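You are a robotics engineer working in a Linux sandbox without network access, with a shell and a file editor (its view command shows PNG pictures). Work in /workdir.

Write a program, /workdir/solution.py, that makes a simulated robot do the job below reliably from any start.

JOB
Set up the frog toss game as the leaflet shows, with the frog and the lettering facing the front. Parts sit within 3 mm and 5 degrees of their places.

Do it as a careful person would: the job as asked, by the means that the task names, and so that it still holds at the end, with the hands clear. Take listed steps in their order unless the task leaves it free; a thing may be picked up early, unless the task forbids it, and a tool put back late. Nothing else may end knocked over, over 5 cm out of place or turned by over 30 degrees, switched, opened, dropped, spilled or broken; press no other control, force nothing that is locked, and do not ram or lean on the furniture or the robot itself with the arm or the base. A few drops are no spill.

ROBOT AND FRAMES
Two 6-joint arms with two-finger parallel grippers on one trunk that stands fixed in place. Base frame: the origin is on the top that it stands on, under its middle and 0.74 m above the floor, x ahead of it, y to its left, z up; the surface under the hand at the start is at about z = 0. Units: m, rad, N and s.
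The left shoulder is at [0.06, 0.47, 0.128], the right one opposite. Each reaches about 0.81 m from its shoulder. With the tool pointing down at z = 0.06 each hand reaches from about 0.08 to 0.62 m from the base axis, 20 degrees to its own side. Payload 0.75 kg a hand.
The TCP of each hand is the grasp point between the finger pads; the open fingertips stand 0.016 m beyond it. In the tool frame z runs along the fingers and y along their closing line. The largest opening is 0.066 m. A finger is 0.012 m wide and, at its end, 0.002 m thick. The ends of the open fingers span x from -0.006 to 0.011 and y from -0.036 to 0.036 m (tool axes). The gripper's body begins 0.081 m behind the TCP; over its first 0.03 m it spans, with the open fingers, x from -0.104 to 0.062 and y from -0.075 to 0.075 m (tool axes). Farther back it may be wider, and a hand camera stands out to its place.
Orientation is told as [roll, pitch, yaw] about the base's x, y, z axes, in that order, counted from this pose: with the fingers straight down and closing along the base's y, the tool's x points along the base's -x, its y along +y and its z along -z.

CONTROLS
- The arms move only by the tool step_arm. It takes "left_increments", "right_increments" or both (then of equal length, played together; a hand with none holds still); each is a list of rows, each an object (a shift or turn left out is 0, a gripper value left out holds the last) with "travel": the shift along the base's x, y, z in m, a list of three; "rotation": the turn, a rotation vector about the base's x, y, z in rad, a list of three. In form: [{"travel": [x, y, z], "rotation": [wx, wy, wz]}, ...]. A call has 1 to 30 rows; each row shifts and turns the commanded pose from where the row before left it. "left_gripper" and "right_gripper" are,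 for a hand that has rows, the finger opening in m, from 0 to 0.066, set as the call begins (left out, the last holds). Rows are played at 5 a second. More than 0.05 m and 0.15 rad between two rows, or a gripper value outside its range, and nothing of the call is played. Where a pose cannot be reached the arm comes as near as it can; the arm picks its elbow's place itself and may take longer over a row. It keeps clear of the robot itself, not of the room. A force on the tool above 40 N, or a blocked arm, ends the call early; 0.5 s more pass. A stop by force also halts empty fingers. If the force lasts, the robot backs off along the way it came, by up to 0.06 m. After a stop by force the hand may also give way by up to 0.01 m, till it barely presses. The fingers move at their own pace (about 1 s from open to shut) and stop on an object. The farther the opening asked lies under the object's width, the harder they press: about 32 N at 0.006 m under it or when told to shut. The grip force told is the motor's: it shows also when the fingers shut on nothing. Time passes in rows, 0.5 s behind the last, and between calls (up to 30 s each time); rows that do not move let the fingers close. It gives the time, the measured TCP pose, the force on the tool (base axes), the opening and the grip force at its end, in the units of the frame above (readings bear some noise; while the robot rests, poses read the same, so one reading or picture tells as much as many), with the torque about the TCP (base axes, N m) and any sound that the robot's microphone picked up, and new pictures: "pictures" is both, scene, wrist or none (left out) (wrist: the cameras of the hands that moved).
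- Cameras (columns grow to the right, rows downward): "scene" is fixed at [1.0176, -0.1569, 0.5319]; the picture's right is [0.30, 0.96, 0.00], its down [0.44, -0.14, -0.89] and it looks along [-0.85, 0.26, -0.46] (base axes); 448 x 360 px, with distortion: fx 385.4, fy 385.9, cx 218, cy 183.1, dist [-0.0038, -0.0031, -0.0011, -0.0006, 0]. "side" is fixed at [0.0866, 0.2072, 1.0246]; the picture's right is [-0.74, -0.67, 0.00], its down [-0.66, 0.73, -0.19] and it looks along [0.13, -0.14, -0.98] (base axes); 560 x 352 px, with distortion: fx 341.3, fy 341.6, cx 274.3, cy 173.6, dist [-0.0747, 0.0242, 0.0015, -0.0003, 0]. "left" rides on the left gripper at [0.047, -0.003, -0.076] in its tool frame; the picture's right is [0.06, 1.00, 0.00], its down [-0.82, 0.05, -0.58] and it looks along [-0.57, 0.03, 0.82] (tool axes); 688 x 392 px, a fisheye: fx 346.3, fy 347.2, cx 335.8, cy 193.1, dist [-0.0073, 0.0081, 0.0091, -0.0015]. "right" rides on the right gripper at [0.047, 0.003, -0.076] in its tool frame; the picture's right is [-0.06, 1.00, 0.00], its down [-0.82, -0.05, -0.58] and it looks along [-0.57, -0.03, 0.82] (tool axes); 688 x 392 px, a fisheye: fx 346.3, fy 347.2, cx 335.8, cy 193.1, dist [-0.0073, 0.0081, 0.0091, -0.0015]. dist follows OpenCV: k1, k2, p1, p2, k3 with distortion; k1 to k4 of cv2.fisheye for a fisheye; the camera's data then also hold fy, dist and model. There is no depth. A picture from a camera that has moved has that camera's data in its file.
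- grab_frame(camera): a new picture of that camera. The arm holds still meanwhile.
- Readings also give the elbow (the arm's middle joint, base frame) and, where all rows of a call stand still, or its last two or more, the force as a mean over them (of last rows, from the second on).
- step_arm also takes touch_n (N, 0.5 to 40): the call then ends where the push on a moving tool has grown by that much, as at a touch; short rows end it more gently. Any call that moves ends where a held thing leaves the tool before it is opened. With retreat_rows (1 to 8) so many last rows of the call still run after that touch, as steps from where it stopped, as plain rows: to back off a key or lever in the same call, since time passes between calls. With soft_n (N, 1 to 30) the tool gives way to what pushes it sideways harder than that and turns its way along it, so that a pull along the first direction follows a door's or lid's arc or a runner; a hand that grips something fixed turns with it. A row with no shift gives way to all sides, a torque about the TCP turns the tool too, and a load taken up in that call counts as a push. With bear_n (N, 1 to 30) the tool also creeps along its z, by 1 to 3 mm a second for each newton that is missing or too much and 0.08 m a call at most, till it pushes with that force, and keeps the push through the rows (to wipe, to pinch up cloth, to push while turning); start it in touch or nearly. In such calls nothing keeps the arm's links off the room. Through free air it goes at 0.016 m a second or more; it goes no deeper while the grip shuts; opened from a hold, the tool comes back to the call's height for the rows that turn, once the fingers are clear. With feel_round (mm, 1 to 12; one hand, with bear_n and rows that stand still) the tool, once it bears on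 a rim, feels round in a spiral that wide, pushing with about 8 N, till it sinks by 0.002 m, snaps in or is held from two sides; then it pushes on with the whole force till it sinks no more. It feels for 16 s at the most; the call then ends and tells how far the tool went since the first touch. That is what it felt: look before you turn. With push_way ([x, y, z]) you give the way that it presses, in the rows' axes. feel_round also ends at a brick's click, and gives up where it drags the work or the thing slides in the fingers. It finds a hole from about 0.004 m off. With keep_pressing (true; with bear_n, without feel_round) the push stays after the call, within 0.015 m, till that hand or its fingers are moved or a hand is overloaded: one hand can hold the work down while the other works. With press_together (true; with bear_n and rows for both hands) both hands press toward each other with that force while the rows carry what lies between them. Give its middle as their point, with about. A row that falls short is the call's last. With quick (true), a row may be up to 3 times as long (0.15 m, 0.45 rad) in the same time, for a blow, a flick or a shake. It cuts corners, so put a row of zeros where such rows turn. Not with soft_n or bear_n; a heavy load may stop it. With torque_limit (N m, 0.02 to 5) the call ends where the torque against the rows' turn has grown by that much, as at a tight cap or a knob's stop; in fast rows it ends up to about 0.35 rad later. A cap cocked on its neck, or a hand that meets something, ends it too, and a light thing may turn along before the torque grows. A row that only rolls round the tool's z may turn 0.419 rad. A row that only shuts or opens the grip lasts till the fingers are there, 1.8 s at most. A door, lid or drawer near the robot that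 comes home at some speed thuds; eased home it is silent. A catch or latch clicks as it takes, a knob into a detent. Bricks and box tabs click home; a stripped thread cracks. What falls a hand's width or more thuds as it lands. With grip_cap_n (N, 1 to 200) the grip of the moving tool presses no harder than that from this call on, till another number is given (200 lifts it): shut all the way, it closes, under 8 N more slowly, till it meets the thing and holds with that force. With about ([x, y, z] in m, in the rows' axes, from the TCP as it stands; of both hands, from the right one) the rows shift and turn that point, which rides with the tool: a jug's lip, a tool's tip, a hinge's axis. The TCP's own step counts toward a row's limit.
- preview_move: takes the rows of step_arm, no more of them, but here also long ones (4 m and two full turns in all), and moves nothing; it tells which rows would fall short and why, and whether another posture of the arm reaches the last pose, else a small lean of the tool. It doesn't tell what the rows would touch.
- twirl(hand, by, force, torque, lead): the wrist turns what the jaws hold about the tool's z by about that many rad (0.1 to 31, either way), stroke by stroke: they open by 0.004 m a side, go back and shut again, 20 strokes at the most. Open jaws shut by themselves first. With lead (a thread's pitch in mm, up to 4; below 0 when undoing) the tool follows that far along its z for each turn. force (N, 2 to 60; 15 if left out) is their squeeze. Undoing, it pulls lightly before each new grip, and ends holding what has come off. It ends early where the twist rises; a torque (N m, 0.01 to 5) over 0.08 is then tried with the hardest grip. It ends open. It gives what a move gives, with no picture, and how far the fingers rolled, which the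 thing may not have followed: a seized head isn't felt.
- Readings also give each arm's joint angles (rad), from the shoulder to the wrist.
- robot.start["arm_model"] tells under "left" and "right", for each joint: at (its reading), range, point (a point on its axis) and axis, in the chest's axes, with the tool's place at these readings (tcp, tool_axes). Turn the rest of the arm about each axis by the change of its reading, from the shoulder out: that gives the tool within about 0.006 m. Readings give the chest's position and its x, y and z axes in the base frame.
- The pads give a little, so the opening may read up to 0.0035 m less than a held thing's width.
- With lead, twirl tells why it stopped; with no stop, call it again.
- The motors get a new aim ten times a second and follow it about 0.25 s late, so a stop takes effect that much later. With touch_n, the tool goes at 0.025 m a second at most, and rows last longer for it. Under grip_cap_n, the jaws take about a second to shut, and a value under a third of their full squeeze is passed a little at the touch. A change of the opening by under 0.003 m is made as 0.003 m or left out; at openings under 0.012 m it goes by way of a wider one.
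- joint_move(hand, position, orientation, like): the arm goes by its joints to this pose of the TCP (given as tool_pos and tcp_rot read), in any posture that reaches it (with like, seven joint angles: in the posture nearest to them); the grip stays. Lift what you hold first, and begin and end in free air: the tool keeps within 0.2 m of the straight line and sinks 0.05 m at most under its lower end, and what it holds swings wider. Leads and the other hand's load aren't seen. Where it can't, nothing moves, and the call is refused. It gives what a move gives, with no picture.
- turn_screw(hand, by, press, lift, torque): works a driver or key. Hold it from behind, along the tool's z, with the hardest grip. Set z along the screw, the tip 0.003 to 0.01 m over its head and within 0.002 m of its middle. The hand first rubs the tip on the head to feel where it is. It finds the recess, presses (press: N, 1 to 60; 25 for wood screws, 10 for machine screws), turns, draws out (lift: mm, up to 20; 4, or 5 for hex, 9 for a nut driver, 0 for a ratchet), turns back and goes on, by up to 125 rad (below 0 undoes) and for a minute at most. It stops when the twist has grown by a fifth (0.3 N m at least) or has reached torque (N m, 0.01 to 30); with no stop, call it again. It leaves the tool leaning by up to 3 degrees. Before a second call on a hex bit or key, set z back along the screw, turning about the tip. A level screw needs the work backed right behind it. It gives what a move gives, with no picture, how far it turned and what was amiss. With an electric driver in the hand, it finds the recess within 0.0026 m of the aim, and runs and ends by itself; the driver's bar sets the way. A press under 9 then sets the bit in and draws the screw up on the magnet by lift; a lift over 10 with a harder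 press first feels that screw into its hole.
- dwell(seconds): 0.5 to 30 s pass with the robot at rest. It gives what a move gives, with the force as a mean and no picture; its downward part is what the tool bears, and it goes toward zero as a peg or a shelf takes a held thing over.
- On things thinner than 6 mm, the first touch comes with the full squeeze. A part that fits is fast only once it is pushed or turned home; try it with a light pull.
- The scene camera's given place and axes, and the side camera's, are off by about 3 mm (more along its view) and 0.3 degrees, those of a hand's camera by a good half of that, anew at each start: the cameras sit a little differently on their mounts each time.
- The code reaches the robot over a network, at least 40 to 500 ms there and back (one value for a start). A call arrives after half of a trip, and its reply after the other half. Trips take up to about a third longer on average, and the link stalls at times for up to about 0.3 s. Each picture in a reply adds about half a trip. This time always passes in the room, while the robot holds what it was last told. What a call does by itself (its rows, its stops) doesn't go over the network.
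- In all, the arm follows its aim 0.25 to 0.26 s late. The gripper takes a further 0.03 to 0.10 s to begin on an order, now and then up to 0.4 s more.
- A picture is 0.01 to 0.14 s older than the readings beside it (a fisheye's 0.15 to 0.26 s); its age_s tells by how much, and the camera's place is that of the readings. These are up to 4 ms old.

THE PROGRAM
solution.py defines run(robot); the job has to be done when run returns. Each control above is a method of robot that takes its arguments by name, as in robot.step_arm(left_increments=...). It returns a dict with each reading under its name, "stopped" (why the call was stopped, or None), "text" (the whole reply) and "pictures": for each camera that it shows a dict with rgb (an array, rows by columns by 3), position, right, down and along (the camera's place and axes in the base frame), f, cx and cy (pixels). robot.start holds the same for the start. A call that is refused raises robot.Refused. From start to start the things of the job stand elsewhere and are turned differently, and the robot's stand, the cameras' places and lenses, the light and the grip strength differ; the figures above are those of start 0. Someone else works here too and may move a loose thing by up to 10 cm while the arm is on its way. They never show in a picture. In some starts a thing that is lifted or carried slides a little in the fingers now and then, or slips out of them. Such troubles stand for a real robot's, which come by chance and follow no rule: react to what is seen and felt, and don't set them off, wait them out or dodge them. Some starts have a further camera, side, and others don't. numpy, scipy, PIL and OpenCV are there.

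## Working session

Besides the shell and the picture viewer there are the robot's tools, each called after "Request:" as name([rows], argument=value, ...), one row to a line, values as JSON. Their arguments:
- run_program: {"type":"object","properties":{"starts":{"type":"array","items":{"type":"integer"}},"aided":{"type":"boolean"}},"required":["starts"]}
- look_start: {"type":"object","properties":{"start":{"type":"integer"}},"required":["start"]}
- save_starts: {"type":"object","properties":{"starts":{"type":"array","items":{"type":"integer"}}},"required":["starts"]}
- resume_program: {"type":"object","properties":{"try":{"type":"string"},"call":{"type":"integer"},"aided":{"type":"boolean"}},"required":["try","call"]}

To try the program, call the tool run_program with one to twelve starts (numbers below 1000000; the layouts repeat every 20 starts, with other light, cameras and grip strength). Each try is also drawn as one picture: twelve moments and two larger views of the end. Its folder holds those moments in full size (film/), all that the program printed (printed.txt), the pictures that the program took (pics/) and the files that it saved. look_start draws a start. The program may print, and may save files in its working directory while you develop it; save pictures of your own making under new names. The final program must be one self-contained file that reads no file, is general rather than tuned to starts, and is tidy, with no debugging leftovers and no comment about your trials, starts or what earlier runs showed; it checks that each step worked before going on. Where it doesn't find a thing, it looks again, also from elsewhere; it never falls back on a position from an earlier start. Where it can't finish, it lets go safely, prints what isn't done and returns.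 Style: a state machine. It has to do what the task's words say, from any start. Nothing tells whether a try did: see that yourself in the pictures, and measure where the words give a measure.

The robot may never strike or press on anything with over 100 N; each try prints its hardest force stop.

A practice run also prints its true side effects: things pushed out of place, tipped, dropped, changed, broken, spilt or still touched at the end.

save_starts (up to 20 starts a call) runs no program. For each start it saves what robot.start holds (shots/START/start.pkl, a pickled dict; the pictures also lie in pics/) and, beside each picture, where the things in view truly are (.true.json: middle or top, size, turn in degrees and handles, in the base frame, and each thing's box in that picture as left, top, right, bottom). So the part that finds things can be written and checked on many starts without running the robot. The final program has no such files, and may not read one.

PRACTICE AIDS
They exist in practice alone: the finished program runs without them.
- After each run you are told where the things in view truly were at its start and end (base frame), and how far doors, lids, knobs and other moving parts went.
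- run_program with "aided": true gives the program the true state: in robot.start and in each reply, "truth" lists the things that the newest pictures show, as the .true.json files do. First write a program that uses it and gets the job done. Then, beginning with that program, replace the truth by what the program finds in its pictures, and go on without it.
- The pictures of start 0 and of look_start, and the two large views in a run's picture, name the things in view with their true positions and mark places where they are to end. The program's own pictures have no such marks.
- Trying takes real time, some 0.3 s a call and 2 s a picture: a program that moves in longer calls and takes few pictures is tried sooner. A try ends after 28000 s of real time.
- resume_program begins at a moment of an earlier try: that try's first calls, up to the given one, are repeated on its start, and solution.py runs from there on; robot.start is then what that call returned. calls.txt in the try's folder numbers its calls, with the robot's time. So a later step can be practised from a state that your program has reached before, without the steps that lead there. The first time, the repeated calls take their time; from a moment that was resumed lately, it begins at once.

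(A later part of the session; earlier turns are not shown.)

```bash
cd /workdir && cat src/fit.py src/shapes.py
```

```text
# ---------------------------------------------------------------- fitting shapes to pictures

def greenness(colour):
    return np.log(colour + 6.0) @ np.float32([-0.5, 1, -0.5])


def likeness(colour, paint):
    """How much colours (..., 3) look like a paint, from 0 to 1."""
    r, g, b = (colour[..., k] + 6.0 for k in range(3))
    if paint == GREEN:
        v = (np.log(g / r) - 0.15) / 0.3 * (g > b)
    elif paint == RED:
        v = (np.log(r / np.maximum(g, b)) - 0.3) / 0.5
    elif paint == BLUE:
        v = (np.minimum(np.log(b / r) / 2, np.log(b / g)) - 0.12) / 0.2
    elif paint == YELLOW:
        v = (np.log(np.minimum(r, g) / b) - 0.2) / 0.35
    else:
        v = np.log(170 / np.maximum(np.maximum(r, g), b)) / 0.8
    return np.clip(v, 0, 1)


def likeness_map(image, paint, pixel):
    """The same for a picture with pixels of a size in m; white and steel are told by their surroundings."""
    def shape(picture, how, size):
        return cv2.morphologyEx(picture, how, np.ones((int(size / pixel) | 1,) * 2))

    light = np.log(image.min(-1) + 10)
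    if paint == STEEL:
        return np.clip(shape(light, cv2.MORPH_BLACKHAT, 0.014) / 0.45, 0, 1)
    if paint == WHITE:
        pale = [shape(shape(picture, cv2.MORPH_CLOSE, 0.012), cv2.MORPH_TOPHAT, 0.055) for picture in (light, -greenness(image))]
        return np.clip(pale[0] / 0.4 + pale[1] / 0.1, 0, 1)
    return likeness(image, paint)


def contrast(inside, outside, paint):
    """How much a change of colour looks like leaving a paint, from 0 to 1."""
    if paint == GREEN:
        strength = [np.maximum(c @ np.float32([-0.75, 1, -0.25]), 8) for c in (inside, outside)]
        return np.clip(np.log(strength[0] / strength[1]) / 0.6, 0, 1)
    if paint in (WHITE, STEEL, MINT):
        lighter = np.log((inside.min(-1) + 10) / (outside.min(-1) + 10)) / 0.2
        greener = (greenness(inside) - greenness(outside)) / 0.05
        return np.clip(np.maximum(-lighter if paint == STEEL else lighter, greener if paint == MINT else -greener), 0, 1)
    if paint == PLAIN:
        return np.clip(norm(inside - outside) / 30, 0, 1)
    return np.clip(1.5 * (likeness(inside, paint) - likeness(outside, paint)), 0, 1)


class View:
    """A picture with its camera's pose, that pose's covariance, and the solids that may hide things in it."""

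    def __init__(self, rgb, lens, camera, blind):
        self.rgb = None if rgb is None else cv2.GaussianBlur(rgb.astype(np.float32), (0, 0), 0.7)
        self.lens, self.camera, self.blind = lens, camera, blind
        self.doubt = spread(0.001, 0.004)
        self.room = {}

    def pixels(self, P):
        return self.lens.pixels((P - self.camera[:3, 3]) @ self.camera[:3, :3])

    def shows(self, uv):
        """Which pixels lie in the picture and off the camera's own fingers."""
        x, y = np.round(uv[..., 0]).astype(int), np.round(uv[..., 1]).astype(int)
        return ~self.blind[y.clip(0, self.lens.height - 1), x.clip(0, self.lens.width - 1)]

    def first_hit(self, P, things):
        """Along the sight lines through points: how far the first of the things is, and its paint."""
        eye = self.camera[:3, 3]
        rays = unit(P - eye)
        far, paint = np.full(len(P), np.inf), np.full(len(P), -1)
        for body, T in things:
            d, p = body.first_hit(apply(inv(T), eye), rays @ T[:3, :3])
            paint = np.where(d < far, p, paint)
            far = np.minimum(far, d)
        return far, paint

    def others(self, skip):
        return [thing for name, thing in self.room.items() if name not in skip]

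    def sees(self, P, skip=(), slack=0.002):
        """Which points have a free line of sight."""
        seen = self.shows(self.pixels(P))
        Q = P[seen]
        seen[seen] = self.first_hit(Q, self.others(skip))[0] > norm(Q - self.camera[:3, 3]) - slack
        return seen


def spread(shift, turn):
    """Covariance of a pose from its standard deviations (one number each, or three)."""
    return np.diag(np.r_[np.ones(3) * shift, np.ones(3) * turn] ** 2)


def expected_edges(view, body, T, name, creases):
    """The edges of a body that a view should show: points (body axes), image normals and paints."""
    eye = apply(inv(T), view.camera[:3, 3])
    P, out, paint, crease = body.outline(eye)
    marked = np.zeros(len(P), bool)
    if body.marks is not None and eye[2] > body.marks[0][0, 2]:
        Q, normal = body.marks
        side = unit(np.cross(np.cross(normal, UP), Q - eye))
        side *= np.sign(np.sum(side * normal, 1))[:, None]
        P, out = np.vstack([P, Q]), np.vstack([out, side])
        paint, crease = np.r_[paint, np.full(len(Q), body.paints[0])], np.r_[crease, np.zeros(len(Q), bool)]
        marked = np.r_[marked, np.ones(len(Q), bool)]
    W, out = apply(T, P), out @ T[:3, :3].T
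    keep = view.shows(view.pixels(W)) & (W[:, 2] > -0.002) & (creases | ~crease)
    P, W, out, paint, crease, marked = (a[keep] for a in (P, W, out, paint, crease, marked))
    far = norm(W - view.camera[:3, 3])
    pixel = (far / view.lens.f[0])[:, None] * out
    own, behind = view.first_hit(W + 0.5 * pixel, [(body, T)])
    keep = marked | np.where(crease, own > far - 0.0015, own > far + 0.001)
    if creases:
        inner = view.first_hit(W - 0.5 * pixel, [(body, T)])[0]
        keep &= ~crease | (np.minimum(own, inner) > far - 0.0015) & (body.distance(P) > -1e-5)
    others = view.others([name])
    if others:
        beside, beyond = view.first_hit(W + 3 * pixel, others)
        keep &= (beside > far - 0.004) & (view.first_hit(W - 2 * pixel, others)[0] > far - 0.001)
        behind = np.where(np.isfinite(own), behind, beyond)
    paint = np.where(~marked & (crease | (behind == paint)), PLAIN, paint)
    keep &= creases | (paint != PLAIN)
    return P[keep], unit(view.pixels(W + pixel) - view.pixels(W))[keep], paint[keep]


def find_edges(view, uv, normal, paint, reach):
    """Along each normal: the offset of the likeliest edge, in pixels, and its weight (0 if there is none)."""
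    s = np.arange(-reach - 2, reach + 2.1, 0.5)
    line = uv[:, None] + s[None, :, None] * normal[:, None]
    colour = sample(view.rgb, line)
    clear = view.shows(line)
    slope = norm(colour[:, 4:-2] - colour[:, 2:-4])
    before, here, after = slope[:, :-2], slope[:, 1:-1], slope[:, 2:]
    weight = np.zeros(here.shape, np.float32)
    for p in np.unique(paint):
        weight[paint == p] = contrast(colour[paint == p, :-8], colour[paint == p, 8:], p)
    weight *= (here >= before) & (here > after) & (here > 3) & clear[:, :-8] & clear[:, 8:]
    weight *= np.sqrt(np.minimum(here / 15, 1))
    s = s[4:-4]
    weight[paint == PLAIN] *= np.abs(s) <= 2.5
    best = np.argmax(weight * np.exp(-0.5 * (s / (0.8 * reach)) ** 2), axis=1)
    k = np.arange(len(uv))
    a, b, c = before[k, best], here[k, best], after[k, best]
    offset = s[best] + 0.25 * np.clip((a - c) / np.minimum(a - 2 * b + c, -1e-6), -1, 1)
    return offset, np.where(weight[k, best] > 0.2, weight[k, best], 0)


class Fit:
    """The result of fitting a body: its pose, the cameras' poses, covariances and how well edges matched."""

    def __init__(self, T, cameras, covariance, matched, expected):
        self.T, self.cameras, self.covariance = T, cameras, covariance
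        self.matched, self.expected = np.array(matched), np.array(expected)
        self.share = self.matched.sum() / max(self.expected.sum(), 1)

    def good(self, share=0.55, count=25):
        return self.share >= share and self.matched.sum() >= count


def fit(body, T, doubt, views, name=None, reaches=(12, 8, 5, 3, 3)):
    """Move a body (prior T, covariance doubt) and the cameras until the outlines lie on the pictures' edges."""
    priors = [T] + [v.camera for v in views]
    poses = list(priors)
    n = 6 * len(priors)
    firm = np.zeros((n, n))
    for k, C in enumerate([doubt] + [v.doubt for v in views]):
        firm[6 * k:6 * k + 6, 6 * k:6 * k + 6] = np.linalg.inv(C)
    for reach in reaches:
        seen = []
        for view, camera in zip(views, poses[1:]):
            view.camera = camera
            P, normal, paint = expected_edges(view, body, poses[0], name, reach <= 3)
            uv = view.pixels(apply(poses[0], P))
            offset, weight = find_edges(view, uv, normal, paint, reach)
            weight = weight * np.where(paint == PLAIN, 0.4, 1) * min(1, 150 / max(1, np.count_nonzero(weight)))
            seen.append((P, normal, uv + normal * offset[:, None], weight, paint != PLAIN))
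        for _ in range(3):
            H, b = firm.copy(), -firm @ np.concatenate([twist(A, B) for A, B in zip(poses, priors)])
            matched, expected = [], []
            for k, (view, (P, normal, target, weight, painted)) in enumerate(zip(views, seen), 1):
                view.camera = poses[k]
                W = apply(poses[0], P)
                uv = view.pixels(W)
                miss = np.sum((target - uv) * normal, 1)
                G = np.stack([np.sum((view.pixels(W + 1e-5 * e) - uv) * normal, 1) / 1e-5 for e in np.eye(3)], 1)
                J = np.hstack([G, np.cross(W - poses[0][:3, 3], G), -G, -np.cross(W - poses[k][:3, 3], G)])
                w = weight / (1 + (miss / (reach / 4)) ** 2) / (0.3 * reach) ** 2
                at = np.r_[0:6, 6 * k:6 * k + 6]
                H[np.ix_(at, at)] += J.T @ (J * w[:, None])
                b[at] += J.T @ (w * miss)
                matched.append(np.count_nonzero(painted & (weight > 0) & (np.abs(miss) < 1.5)))
                expected.append(np.count_nonzero(painted))
            step = np.linalg.solve(H, b).reshape(-1, 6)
            poses = [moved(A, d[:3], d[3:]) for A, d in zip(poses, step)]
    for view, camera in zip(views, priors[1:]):
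        view.camera = camera
    return Fit(poses[0], poses[1:], np.linalg.inv(H), matched, expected)


# ---------------------------------------------------------------- the things of the job

DESK = np.array([(0.02, -0.52), (0.68, 0.56)])
TOP = 0.062


def table_body():
    """The game table, with its origin in the middle of its top and its front toward -y."""
    slots = [(0, 45, 14.2, 14.2)]
    rings = [(0, -48)]
    for s in (-1, 1):
        slots += [(28 * s, -48, 6.2, 12.2), (53.75 * s, -48, 5.8, 12.2), (102.25 * s, -48, 5.8, 12.2),
                  (70 * s, 104, 30.2, 9.2), (126 * s, 60, 9.2, 25.2), (126 * s, -60, 9.2, 25.2)]
        rings += [(74 * s, 45), (78 * s, -48)]
    marks = [(x + 18.8 * np.cos(a), y + 18.8 * np.sin(a), -np.cos(a), -np.sin(a))
             for x, y in rings for a in np.arange(28) * np.pi / 14]
    for x, y, w, l in slots:
        for s in (-1, 1):
            marks += [(x + s * w / 2, y + t * l, -s, 0) for t in np.linspace(-0.3, 0.3, 2 + int(l / 6))]
            marks += [(x + t * w, y + s * l / 2, 0, -s) for t in np.linspace(-0.3, 0.3, 2 + int(w / 6))]
    marks = np.array(marks)
    hulls = [(GREEN, box((-140, 140), (-120, 120), (-16, 0))), (PLAIN, box((-140, 140), (-120, 120), (-62, -16)))]
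    table = Body(hulls, marks=(np.c_[marks[:, :2] / 1000, np.zeros(len(marks))], np.c_[marks[:, 2:], np.zeros(len(marks))]), step=0.008)
    x, y = grid(np.arange(-138, 140, 4), np.arange(-118, 120, 4))
    top = np.stack([x, y, 0 * x], 1)
    table.cloth = top[norm(top[:, None, :2] - rings).min(1) > 20] / 1000
    return table


def finger_hulls(opening):
    hulls = []
    for s in (-1, 1):
        blade = np.array([(9.83, 0, 16), (9.83, 1.22, 16), (0.09, -0.3, 16), (0.09, 1.22, 16), (21.28, 5.5, -39), (21.28, 23, -39),
                          (-26.1, 6.9, -56), (-26.1, 25, -56)]) / 1000
        root = plate([(21.28, -40.1), (27.94, -46), (28.2, -51), (25.43, -56), (19, -59), (0, -59), (0, -45)], (7.2, 25.15))
        slide = box((-26, 19), (8.2, 27.2), (-81, -55))
        hulls += [(DARK, (c + [0, opening / 2, 0]) * [1, s, 1]) for c in (blade, root, slide)]
    return hulls


TABLE = table_body()


def frog_body():
    """Origin where its peg meets its plate; it faces -y."""
    hulls = [(YELLOW, box((-22.2, 22.2), (-21.4, 25.2), (0, 7.2))), (YELLOW, peg(0, 0, 14, 14, 18.2, 1.1, 3.5)),
             (PLAIN, rod((0, -13.5, 33), (0, -13.5, 45), 11.2, 10))]
    blobs = [egg(YELLOW, (0, 3.9, 24.3), (16.7, 24.5, 16.6), -0.755), egg(YELLOW, (0, -14.2, 33), (16, 16, 5.1), 0.06),
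             egg(YELLOW, (0, -11, 44), (16.1, 16.2, 5.2), -0.447)]
    for s in (-1, 1):
        hulls.append((YELLOW, rod((15.7 * s, -9.1, 23.8), (16.3 * s, -16.1, 7.2), 3.5, 6)))
        blobs += [egg(YELLOW, (9 * s, -8.1, 49.5), (4.4, 4.4, 4.4)), egg(YELLOW, (14.4 * s, 10.8, 15.5), (8.3, 14.4, 8.2), -0.35)]
    return Body(hulls, blobs)


def stand_body():
    """Origin under the middle of its frame; the posts stand along x."""
    hulls = []
    for s in (-1, 1):
        hulls += [(BLUE, box((21 * s, 30.9 * s), (-25.9, 25.9), (0, 3.8))), (BLUE, box((-21, 21), (19.7 * s, 25.9 * s), (0, 3.8))),
                  (BLUE, box((25.1 * s, 30.9 * s), (-9, 9), (3.8, 33.4))), (PLAIN, peg(28 * s, 0, 6, 12, 14.2, 1, 3))]
        for t in (-1, 1):
            tine = [(3, 33.4), (3, 41.8), (4.9, 45.7), (9, 45.7), (9, 33.4)]
            hulls.append((BLUE, np.array([(s * x, t * y, z) for x in (25.1, 30.9) for y, z in tine]) / 1000))
    return Body(hulls)


def wheel_body():
    """Origin in its middle; the axle lies along x."""
    paddles = [(WHITE, box((-20, 20), (-19.1, 19.1), (-0.9, 0.9)) @ Rx(a)) for a in (np.pi / 4, -np.pi / 4)]
    return Body(paddles + [(STEEL, rod((-23.5, 0, 0), (23.5, 0, 0), 5, 12)), (STEEL, rod((-36, 0, 0), (36, 0, 0), 2.3, 12))])


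def hoop_body():
    """Origin midway between its feet, which stand along x."""
    hulls = [(YELLOW, plate([(r * np.cos(a), 15.9 + r * np.sin(a)) for r in (20.1, 28) for a in np.radians([k, k + 30])], (-7, 7)))
             for k in range(0, 180, 30)]
    for s in (-1, 1):
        hulls += [(YELLOW, box((20.1 * s, 28 * s), (-7, 7), (0, 15.9))), (PLAIN, peg(24.25 * s, 0, 5.5, 12, 14, 1, 3))]
    return Body(hulls)


def wall_body(top, tab, length):
    """Origin on the lower edge midway between the tabs; the lettering faces -y, a side wall's tall end +x."""
    outline = [(top[0][0], 0), (top[-1][0], 0)] + top
    return Body([(RED, plate(outline, (-4.5, 4.5)))] + [(YELLOW, peg(s * tab, 0, length, 9, 17.8, 1, 3.5)) for s in (-1, 1)], step=0.003)


FROG, STAND, WHEEL, HOOP = frog_body(), stand_body(), wheel_body(), hoop_body()
SIDE = wall_body([(-104.8, 28.3), (-85, 38.4), (70, 84), (98.8, 87.6)], 60, 25)
BACK = wall_body([(32.75 * k, (129, 126.6, 119.6, 107.4, 90)[abs(k)]) for k in range(-4, 5)], 70, 30)


def board_body():
    hulls = [box((-85, 85), (-135, 135), (0, 9)), box((-62.5, -22.5), (70, 110), (9, 29))]
    for s in (-1, 1):
        hulls.append(box((-76, -9), (17.3 * s, 25.7 * s), (9, 25)))
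        hulls += [box((13, 72), (y + 6.7 * s, y + 12.4 * s), (9, 21)) for y in (5, 90)]
    return Body([(MINT, h) for h in hulls], step=0.005)


def rack_body():
    hulls = [box((-75, 75), (-145, 145), (0, 9))]
    hulls += [box((x + 5.5 * s, x + 11.5 * s), (-90, 90), (9, 41)) for x in (-50, 0, 50) for s in (-1, 1)]
    return Body([(MINT, h) for h in hulls], step=0.006)


BOARD, RACK = board_body(), rack_body()
LEAFLET = Body([(PRINT, np.array([(x, y, z) for x in (-210, 210) for y, z in ((-96.5, 0), (96.5, 0), (57, 265))]) / 1000)], step=0.01)
def leaflet_pictures():
    """The green and the red of the leaflet's pictures, as points on its face."""
    u, w = grid(np.arange(-200, 200, 5), np.arange(0, 260, 5))
    P = (np.outer(u, (1, 0, 0)) + np.outer(w, (0, 0.5, 0.866)) + (-5, -100, 0)) / 1000

    def ovals(*rows):
        return np.any([np.hypot((u - a) / c, (w - b) / d) < 1 for a, b, c, d in rows], axis=0)

    return [(GREEN, P[ovals((-147, 202, 38, 22), (52, 67, 30, 16), (156, 67, 44, 38))]),
            (RED, P[ovals((-135, 93, 30, 12), (60, 99, 30, 14))])]


UNSEEN = Body([(PLAIN, box((130, 600), (-600, 600), (0, 180))), (PLAIN, box((-100, 130), (-330, 330), (0, 180))),
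               (PLAIN, plate([(430, 0), (570, 290), (800, 290), (800, 0)], (-260, 440)))])
PALM = [(DARK, h) for h in (
    box((-22, 22), (-76, 76), (-100, -76)), box((-38, 40), (-40, 40), (-102, -94)), box((-30, 30), (-30, 30), (-215, -96)),
    box((42, 62), (-9, 9), (-94, -75)), box((22, 50), (-6, 6), (-98, -88)),
    plate([(-68, -138), (-108, -118), (-99, -95), (-58, -116)], (-22, 22)), plate([(-30, -116), (-30, -136), (-68, -138), (-60, -116)], (-14, 14)))]
UPPER_ARM = Body([(DARK, rod((0, 0, 0), (0, 0, 306), 50))])
FORE_ARM = Body([(DARK, rod((0, 0, -20), (0, 0, 335), 42))])
ARM_BASE = Body([(DARK, rod((0, 0, -128), (0, 0, 20), 70)), (DARK, rod((0, 0, -128), (0, 0, -110), 110))])
POLE = Body([(PLAIN, np.vstack([rod((0, 0, 0), (0, 0, 60), 50), rod((-60, 0, 700), (-60, 0, 701), 60)]))])


@lru_cache(None)
def hand_body(millimetres):
    """Fingers and palm at an opening."""
    return Body(finger_hulls(millimetres / 1000) + PALM)


@lru_cache(None)
def finger_points():
    """Points that cover the shut finger on the +y side, closer together toward its tip."""
    finger = Body(finger_hulls(0)[3:])
    fine, coarse = finger.skin(0.004), finger.skin(0.01)
    return np.vstack([fine[fine[:, 2] > -0.015], coarse[coarse[:, 2] <= -0.015]])


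@lru_cache(None)
def palm_points():
    return Body(PALM).skin(0.02)


def hand_points(opening):
    finger = finger_points() + [0, opening / 2, 0]
    return np.vstack([finger, finger * [1, -1, 1], palm_points()])
```

```bash
cd /workdir && cat src/search.py src/arm.py src/room.py
```

```text
# ---------------------------------------------------------------- searching pictures for shapes

def explained(eye, P, far, hit, paint):
    """Which sight lines through P, meeting a known thing's paint hit after far, could show a paint without it being there."""
    if paint in (WHITE, STEEL):
        return (hit != GREEN) & (eye[2] + np.minimum(far, 2) * unit(P - eye)[:, 2] > 0.0095)
    return np.isin(hit, (paint, PRINT))


class Patch:
    """Part of a view, redrawn round a point: how much each pixel speaks for a paint, and how far one sees there."""

    def __init__(self, view, centre, radius, pixel, paint, skip):
        eye = view.camera[:3, 3]
        self.size = n = int(2 * radius / pixel)
        along = unit(centre - eye)
        u, w = across(along)
        b, a = grid(*[(np.arange(2 * n) + 0.5 - n) * pixel / 2] * 2)
        P = (centre + a[:, None] * u + b[:, None] * w).reshape(2 * n, 2 * n, 3)
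        uv = view.pixels(P)
        evidence = (likeness_map(sample(view.rgb, uv), paint, pixel / 2) - 0.4) * view.shows(uv)
        self.evidence = cv2.resize(evidence.astype(np.float32), (n, n), interpolation=cv2.INTER_AREA).ravel()
        P = cv2.resize(P, (n, n), interpolation=cv2.INTER_AREA).reshape(-1, 3)
        far, paints = view.first_hit(P, view.others(skip))
        self.evidence[cv2.dilate(np.uint8(explained(eye, P, far, paints, paint)).reshape(n, n), np.ones((3, 3))).ravel() > 0] = 0
        self.depth = np.float32(far * (unit(P - eye) @ along) + 0.004)
        axes = np.array([u, w, along])
        axes[:2] = axes[:2] * norm(centre - eye) / pixel + along * n / 2
        self.projection = np.c_[axes, -axes @ eye]

    def scores(self, points, T):
        """For each pose: the evidence in the pixels that the points cover."""
        n, points = self.size, np.c_[points, np.ones(len(points))].T.astype(np.float32)
        scores = []
        for some in np.array_split(T, len(T) * points.shape[1] // 200000 + 1):
            x, y, depth = ((self.projection @ some).astype(np.float32) @ points).transpose(1, 0, 2)
            depth = np.maximum(depth, 1e-3)
            x, y = x / depth, y / depth
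            inside = (x >= 0) & (x < n) & (y >= 0) & (y < n)
            pixel = (y.astype(np.int32) * n + x.astype(np.int32)) * inside
            pixel *= depth < self.depth[pixel]
            covered = np.zeros((len(some), n * n), np.float32)
            covered.ravel()[pixel + np.arange(len(some))[:, None] * n * n] = 1
            scores.append(covered[:, 1:] @ self.evidence[1:])
        return np.concatenate(scores)


def search(layers, seeds, sway, views, pixel, skip=(), twins=(np.eye(4),), count=6, breadth=1200):
    """Climb from seed poses to the distinct poses where the layers (paint, points) best cover their paints.

    sway is the size of the first random steps: three shifts and three turns about the layers' middle.
    """
    random = np.random.default_rng(0)
    points = np.vstack([P for _, P in layers])
    middle = points.mean(0)
    reach = norm(points - middle).max()
    centres = apply(seeds, middle)
    radius = reach + norm(centres - centres.mean(0)).max() + 3 * max(sway[:3])
    patches = [(Patch(view, centres.mean(0), radius, pixel, paint, skip), P - middle) for view in views for paint, P in layers]

    def rate(T):
        return sum(patch.scores(P, T) for patch, P in patches)

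    T = seeds @ pose(middle)
    score = rate(T)
    for scale, lines in zip(0.75 ** np.arange(9), np.geomspace(breadth // 8, 2 * count, 9).astype(int)):
        keep = distinct(T, np.argsort(-score), lines, twins, 0.35 * reach, 0.35)
        T, score = T[keep], score[keep]
        steps = random.normal(size=(len(T), int(breadth * scale / len(T)) + 1, 6)) * sway * scale
        steps *= random.uniform(0.2, 1, steps.shape[:2] + (1,))
        tries = moved(np.repeat(T, steps.shape[1], 0), *np.hsplit(steps.reshape(-1, 6), 2))
        rated = rate(tries).reshape(len(T), -1)
        best = np.arange(len(T)) * rated.shape[1] + rated.argmax(1)
        T = np.where((rated.max(1) > score)[:, None, None], tries[best], T)
        score = np.maximum(score, rated.max(1))
    keep = distinct(T, np.argsort(-score), count, twins, 0.35 * reach, 0.35)
    return T[keep] @ pose(-middle), score[keep] * pixel ** 2 / len(views)


def distinct(T, order, count, twins, shift, turn):
    """The first poses in an order that differ from all earlier ones by more than a shift or a turn."""
    keep, left = [], np.asarray(order)
    while len(left) and len(keep) < count:
        keep.append(left[0])
        turned = np.min([angle(T[left], T[left[0]] @ twin) for twin in twins], axis=0)
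        left = left[(norm(T[left, :3, 3] - T[left[0], :3, 3]) > shift) | (turned > turn)]
    return keep


def spots(views, paint, heights, skip=()):
    """Places over the desk where the views agree on a paint that nothing known explains, the clearest first."""
    step = 0.004
    x, y = np.arange(DESK[0, 0], DESK[1, 0], step), np.arange(DESK[0, 1], DESK[1, 1], step)
    found = []
    for height in heights:
        P = np.stack(grid(x, y, [height]), 1)
        pixels = [view.pixels(P) for view in views]
        seen = np.array([view.shows(uv) for view, uv in zip(views, pixels)])
        shown = np.array([likeness_map(sample(view.rgb, uv).reshape(len(x), len(y), 3), paint, step).ravel() > 0.5
                          for view, uv in zip(views, pixels)])
        seen &= np.sum(shown & seen, 0) > 0.2 * np.sum(seen, 0)
        for view, free in zip(views, seen):
            eye, Q = view.camera[:3, 3], P[free]
            far, hit = view.first_hit(Q, view.others(skip))
            landing = (eye + (Q - eye) * eye[2] / max(eye[2] - height, 1e-3))[:, :2]
            on_desk = np.all((landing > DESK[0]) & (landing < DESK[1]), 1)
            free[free] = (far > norm(Q - eye)) & ~explained(eye, Q, far, hit, paint) & (hit != RED) & (on_desk | np.isfinite(far))
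        vote = np.sum(shown & seen, 0) / (np.sum(seen, 0) + 1)
        mask = np.uint8(vote > 0.4).reshape(len(x), len(y))
        labels = (cv2.connectedComponents(cv2.dilate(mask, np.ones((3, 3))))[1] * mask).ravel()
        found += [(np.sum(vote[labels == k] ** 3), P[labels == k].mean(0)) for k in np.flatnonzero(np.bincount(labels) > 3) if k]
    places = []
    for _, place in sorted(found, key=lambda spot: -spot[0]):
        if all(norm(place[:2] - other[:2]) > 0.035 for other in places):
            places.append(place)
    return places


# ---------------------------------------------------------------- the arms

WIDE = 0.066


class Trouble(Exception):
    """A step did not work; the state machine decides how to go on."""


class NoWay(Trouble):
    """A move could not be planned, so nothing has moved."""


class Arm:
    """One arm: its readings, its calibration, and what it was last told."""

    LOW = np.array([-2.6, -1.6, 0.47, -2.2, 0.3, -2.9])
    HIGH = np.array([2.6, 1.1, 2.9, 2.2, 2.08, 2.9])
    LEVER = np.array([0.5, 0.5, 0.4, 0.2, 0.25, 0.12])
    # A joint comes to rest off its aim: by sag per N m of weight, and by friction against its motion.
    SAG = np.array([0, 3.2, 2.3, 12, 8, 0]) / 1000
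    FRICTION = np.array([5.5, 2.2, 4.5, 3, 2.7, 5]) / 1000
    FRICTION_UNDER_LOAD = np.array([0, 1.8, 1.2, 0, 0, 0]) / 1000

    def __init__(self, side, start):
        self.side = side
        self.signs = np.array([-1, 1, 1, -1, 1, -1]) if side == "left" else np.ones(6)
        self.shoulder = np.add(start["chest position"], start["arm_model"][side]["point"][1])
        self.base = self.drawn_base = pose(self.shoulder)
        self.offset, self.trim, self.way = np.zeros(6), np.zeros(6), np.zeros(6)
        self.load, self.grasp, self.width = None, None, None
        self.read(start)
        self.lose_aim()
        picture = start["pictures"][side]
        self.lens = Lens(picture)
        self.mount = inv(self.told(start)) @ camera_pose(picture)
        self._blinds = {}

    def told(self, reply):
        turn = Rotation.from_euler("xyz", reply[self.side + "_tcp_rot"]).as_matrix()
        return pose(reply[self.side + "_tool_pos"], turn @ TOOL_DOWN)

    def read(self, reply):
        joints = np.delete(reply[self.side + "_joint angles"], 2) * self.signs
        solved = inverse(self.drawn_base, self.told(reply))
        self.reading = (joints + solved) / 2 if np.abs(joints - solved).max() < 0.01 else joints
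        self.opening = reply[self.side + "_opening"]
        self.force = np.array(reply[self.side + "_wrist_force"])

    def lose_aim(self):
        """After a stop the controller takes the measured pose as its aim."""
        self.aim, self.goal, self.aim_known = self.reading.copy(), self.q, False

    @property
    def q(self):
        return self.reading + self.offset

    @property
    def tool(self):
        return self.at(self.q)

    def at(self, q):
        return forward(self.base, q)[0]

    def as_drawn(self, q):
        """The tool pose as the controller reckons it."""
        return forward(self.drawn_base, q)[0]

    def solve(self, T):
        return inverse(self.base, T)

    def slack(self, q):
        """How far joint angles are from a limit or a singular posture, in rad; below 0 they won't do."""
        wrist = forward(np.eye(4), q)[1][..., 3, :2]
        return np.minimum(np.minimum(q - self.LOW, self.HIGH - q).min(-1), 5 * (norm(wrist) - 0.11))

    def aim_for(self, q, way):
        """What to command so that the joints, each moving the given way, come to rest at q."""
        weight = gravity(q)
        friction = self.FRICTION + self.FRICTION_UNDER_LOAD * np.abs(weight)
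        return q - self.offset + self.trim - self.SAG * weight + friction * way

    def rows(self, path):
        """Rows of step_arm that take the joints through a path."""
        rows, here = [], self.q
        for q in path:
            step = q - here
            self.way = np.where(np.abs(step) > 2e-5, np.clip(step / 0.0015, -1, 1), self.way)
            aim = self.aim_for(q, self.way)
            change = twist(self.as_drawn(aim), self.as_drawn(self.aim))
            n = int(max(norm(change[:3]) / 0.046, norm(change[3:]) / 0.14)) + 1
            rows += [{"travel": (change[:3] / n).tolist(), "rotation": (change[3:] / n).tolist()}] * n
            self.aim, self.goal, here = aim, q, q
        return rows

    def link_points(self, q):
        """Points along the middle of the forearm and the outer half of the upper arm."""
        points = forward(self.base, q)[1]
        shoulder, elbow, wrist = (points[..., k, None, :] for k in (1, 2, 3))
        t = np.linspace(0, 1, 8)[:, None]
        return np.concatenate([elbow + (shoulder - elbow) * t / 2, elbow + (wrist - elbow) * t * 1.08], -2)

    def solids(self, q=None, opening=None):
        """The arm as bodies with their poses."""
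        T, points, _ = forward(self.base, self.q if q is None else q)
        solids = {self.side + " hand": (hand_body(round(1000 * (self.opening if opening is None else opening))), T)}
        for name, body, a, b in (("upper arm", UPPER_ARM, points[1], points[2]), ("forearm", FORE_ARM, points[2], points[3])):
            solids[f"{self.side} {name}"] = body, pose(a, np.stack([*across(b - a), unit(b - a)], 1))
        return solids

    def blind(self, opening=None):
        """The pixels of this hand's camera that its own fingers cover, or the picture's rim if opening is below 0."""
        key = round(1000 * (self.opening if opening is None else opening))
        if key not in self._blinds:
            mask = np.ones((self.lens.height, self.lens.width), np.uint8)
            mask[1:-1, 1:-1] = 0
            for _, corners in finger_hulls(key / 1000) if key >= 0 else ():
                edges = np.vstack([np.linspace(a, b, 6) for a, b in combinations(corners, 2)])
                uv = self.lens.pixels(apply(inv(self.mount), edges))
                cv2.fillConvexPoly(mask, cv2.convexHull(uv.round().astype(np.int32)), 1)
            self._blinds[key] = cv2.dilate(mask, np.ones((7, 7), np.uint8)) > 0
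        return self._blinds[key]

    def find_mount(self, pictures):
        """Learn how the camera sits on the hand from where the open fingers show in its pictures."""
        lifted, found = pose(UP), []
        fingers = Body(finger_hulls(self.opening))
        for rgb in pictures:
            view = View(rgb, self.lens, lifted @ self.mount, self.blind(-1))
            view.doubt = spread(0.0017, 0.003)
            result = fit(fingers, lifted, spread(1e-5, 1e-5), [view], reaches=(16, 10, 6, 4, 4))
            if result.good():
                found.append(twist(result.cameras[0], view.camera))
        if found:
            change = np.median(found, axis=0)
            self.mount, self._blinds = moved(self.mount, change[:3], change[3:]), {}


def timed(arm, corners, pace):
    """A path through joint-space corners cut into rows, slowing at each corner; pace is a row's length in m."""
    path = []
    for a, b in zip(corners, corners[1:]):
        T = arm.at(np.linspace(a, b, 13))
        steps = np.maximum(norm(np.diff(T[:, :3, 3], axis=0)), 0.3 * angle(T[1:], T[:-1]))
        length = np.r_[0, np.cumsum(np.maximum(steps, 0.2 * np.abs(b - a).max() / 12) + 1e-9)]
        n = int(length[-1] / pace) + 3
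        speed = np.minimum(np.minimum(np.arange(n) + 1, n - np.arange(n)), 3)
        shares = np.interp(np.cumsum(speed) / speed.sum() * length[-1], length, np.linspace(0, 1, 13))
        path += [a + (b - a) * share for share in shares]
    return path


# ---------------------------------------------------------------- the room, and ways through it

class Thing:
    """Something on the desk, with its pose once that is known, and the turns that leave it looking the same."""

    def __init__(self, name, body, twins=()):
        self.name, self.body = name, body
        self.twins = [np.eye(4)] + [pose(R=R) for R in twins]
        self.paint = body.paints[0]
        self.T = None

    @property
    def points(self):
        return self.body.skin(0.007 if self.body.radius < 0.08 else 0.016)

    @property
    def centre(self):
        return apply(self.T, self.body.middle)


def gaps(P, solids, desk=True, reach=0.06):
    """For each set of points in P (sets, points, 3): how near it comes to the solids, at most reach."""
    gap = np.minimum(P[..., 2].min(1), reach) if desk else np.full(len(P), reach)
    middle = (P.min(1) + P.max(1)) / 2
    radius = norm(P.max(1) - middle)
    for body, T in solids:
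        back = inv(T)
        centre = apply(back, middle)
        sets = np.flatnonzero(norm(centre - centre.clip(body.low, body.high)) < radius + reach)
        local = P[sets] @ back[:3, :3].T + back[:3, 3]
        near = np.all((local > body.low - reach) & (local < body.high + reach), -1)
        if near.any():
            d = np.full(near.shape, reach)
            d[near] = body.distance(local[near])
            gap[sets] = np.minimum(gap[sets], d.min(1))
    return gap


class Room:
    """What is known to stand where, and which postures and ways of the arms are free."""

    def __init__(self, arms, things):
        self.arms = arms
        self.things = {thing.name: thing for thing in things}
        self.fixed = {"pole": (POLE, pose()), **{arm.side + " base": (ARM_BASE, pose(arm.shoulder)) for arm in arms}}
        self.fixed["unseen"] = UNSEEN, pose()
        self.random = np.random.default_rng(0)

    def other(self, arm):
        return self.arms[arm is self.arms[0]]

    def solids(self, skip=()):
        known = {t.name: (t.body, t.T) for t in self.things.values() if t.T is not None and t not in skip}
        return {**self.fixed, **known}

    def heights(self, P, skip=()):
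        """The height of what lies on the desk at each of some points."""
        eye = P.mean(0) + 10 * UP
        rays = unit(P - eye)
        far = np.min([body.first_hit(apply(inv(T), eye), rays @ T[:3, :3])[0] for body, T in self.solids(skip).values()], axis=0)
        return np.maximum(eye[2] + far * rays[:, 2], 0)

    def obstacles(self, arm, skip=(), alone=False):
        """What an arm must keep off; alone leaves out the other arm and its load, which can make way."""
        other = self.other(arm)
        solids = self.solids((*skip, arm.load, other.load if alone else None))
        return list(solids.values()) + ([] if alone else list(other.solids().values()))

    def gap(self, arm, Q, opening=None, skip=(), alone=False, loaded=True):
        """How near the arm, with what it holds, comes to anything at each of the postures Q."""
        Q = np.atleast_2d(Q)
        points = hand_points(arm.opening if opening is None else opening)
        if loaded and arm.load:
            points = np.vstack([points, apply(inv(arm.grasp), arm.load.points)])
        obstacles = self.obstacles(arm, skip, alone)
        return np.minimum(gaps(apply(arm.at(Q), points), obstacles), self.link_gap(arm, Q, obstacles))

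    def link_gap(self, arm, Q, obstacles):
        return gaps(arm.link_points(Q), [s for s in obstacles if s is not self.fixed[arm.side + " base"]], reach=0.1) - 0.04

    def route(self, arm, goal, margin=0.025, tries=150):
        """Joint-space corners of a free way to a posture, or None."""
        ends = np.array([arm.goal, goal])
        tools = arm.at(ends)
        end_gaps = self.gap(arm, ends)
        if end_gaps[1] < 0.002:
            return None

        def free(Q):
            away = norm(arm.at(Q)[:, None, :3, 3] - tools[:, :3, 3])
            needed = np.minimum(margin, (end_gaps - 0.002 + 0.2 * away).min(1))
            return (self.gap(arm, Q) >= needed) & (arm.slack(Q) > min(0, arm.slack(ends).min()) - 0.02)

        def toward(a, b):
            """How far the straight way from a to b is free: b itself, a posture short of it, or None."""
            Q = np.linspace(a, b, int(np.abs((b - a) * arm.LEVER).sum() / 0.02) + 2)
            for first in range(1, len(Q), 12):
                blocked = first + np.flatnonzero(~free(Q[first:first + 12]))
                if len(blocked):
                    return Q[blocked[0] - 2] if blocked[0] > 2 else None
            return b

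        def grow(tree, q):
            branch = min(tree, key=lambda branch: norm((branch[-1] - q) * arm.LEVER))
            end = toward(branch[-1], q)
            if end is not None:
                tree.append(branch + [end])
            return end

        def straighten(way):
            kept = [0]
            while kept[-1] < len(way) - 1:
                kept.append(next((k for k in range(len(way) - 1, kept[-1] + 1, -1)
                                  if toward(way[kept[-1]], way[k]) is way[k]), kept[-1] + 1))
            return [way[k] for k in kept]

        if toward(ends[0], goal) is goal:
            return list(ends)
        # Two trees of free ways grow from the ends, first up and back, then at random, until they meet.
        trees = [[[q]] for q in ends]
        stops = [arm.solve(moved(T, lift * way)) for lift in (0.06, 0.13) for T in tools for way in (UP, -T[:3, 2])]
        for k in range(tries):
            one = k // 2 % 2
            mix = ends[0] + (ends[1] - ends[0]) * self.random.uniform(0, 1, 6)
            if k < len(stops):
                q = stops[k]
            elif k % 2:
                q = arm.solve(moved(arm.at(mix), self.random.uniform((-0.08, -0.08, 0), (0.05, 0.08, 0.2))))
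            else:
                q = (mix if k % 3 else ends[one]) + self.random.normal(size=6) * 0.08 / arm.LEVER
            end = grow(trees[one], q)
            if end is not None and grow(trees[1 - one], end) is end:
                way = straighten(trees[0][-1] + trees[1][-1][-2::-1])
                return straighten([p for a, b in zip(way, way[1:]) for p in (a, (a + b) / 2)] + way[-1:])
        return None

    def viewpoints(self, arm, points, distances, liking, skip=(), alone=False, count=6, dip=0.35):
        """Postures from which the open hand's camera sees the points, the best first.

        liking rates the directions toward the camera and the postures. The points lie dip rad off the fingers' line.
        """
        centre = points.mean(0)
        far, turn, rise, spin = grid(distances, np.arange(16) * np.pi / 8, np.radians([20, 32, 45, 58, 72, 86]),
                                     np.arange(12) * np.pi / 6)
        R = Rz(turn) @ Ry(rise - np.pi / 2) @ Rz(spin) @ TOOL_DOWN
        toward = -R[:, :, 2]
        R = R @ Ry(dip)
        T = pose(centre + toward * far[:, None] - R @ arm.mount[:3, 3], R)
        Q = arm.solve(T)
        score = (liking(toward, Q) - 0.25 * norm((Q - arm.goal) * arm.LEVER) - 1.5 * (far - min(distances))
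                 - 0.5 * np.maximum(0.15 - arm.slack(Q), 0))
        order = np.argsort(-score)
        order = order[(arm.slack(Q[order]) > 0.02) & (T[order, 2, 3] > 0.06)]
        view = View(None, arm.lens, None, arm.blind(WIDE))
        view.room = dict(enumerate(s for s in self.obstacles(arm, skip, alone) if s[0] is not UNSEEN))
        rated = []
        for batch in np.array_split(order, len(order) // 60 + 1):
            if len(batch) == 0 or len(rated) >= count and sorted(rated)[-count][0] > score[batch[0]]:
                break
            for k, gap in zip(batch, self.gap(arm, Q[batch], WIDE, alone=alone)):
                view.camera = T[k] @ arm.mount
                seen = view.sees(points).mean() if gap > 0.022 else 0
                if seen > 0.3:
                    rated.append((score[k] + 2.5 * (seen - 1) - 10 * max(0.04 - gap, 0), k))
        return [Q[k] for _, k in sorted(rated, reverse=True)[:count]]
```

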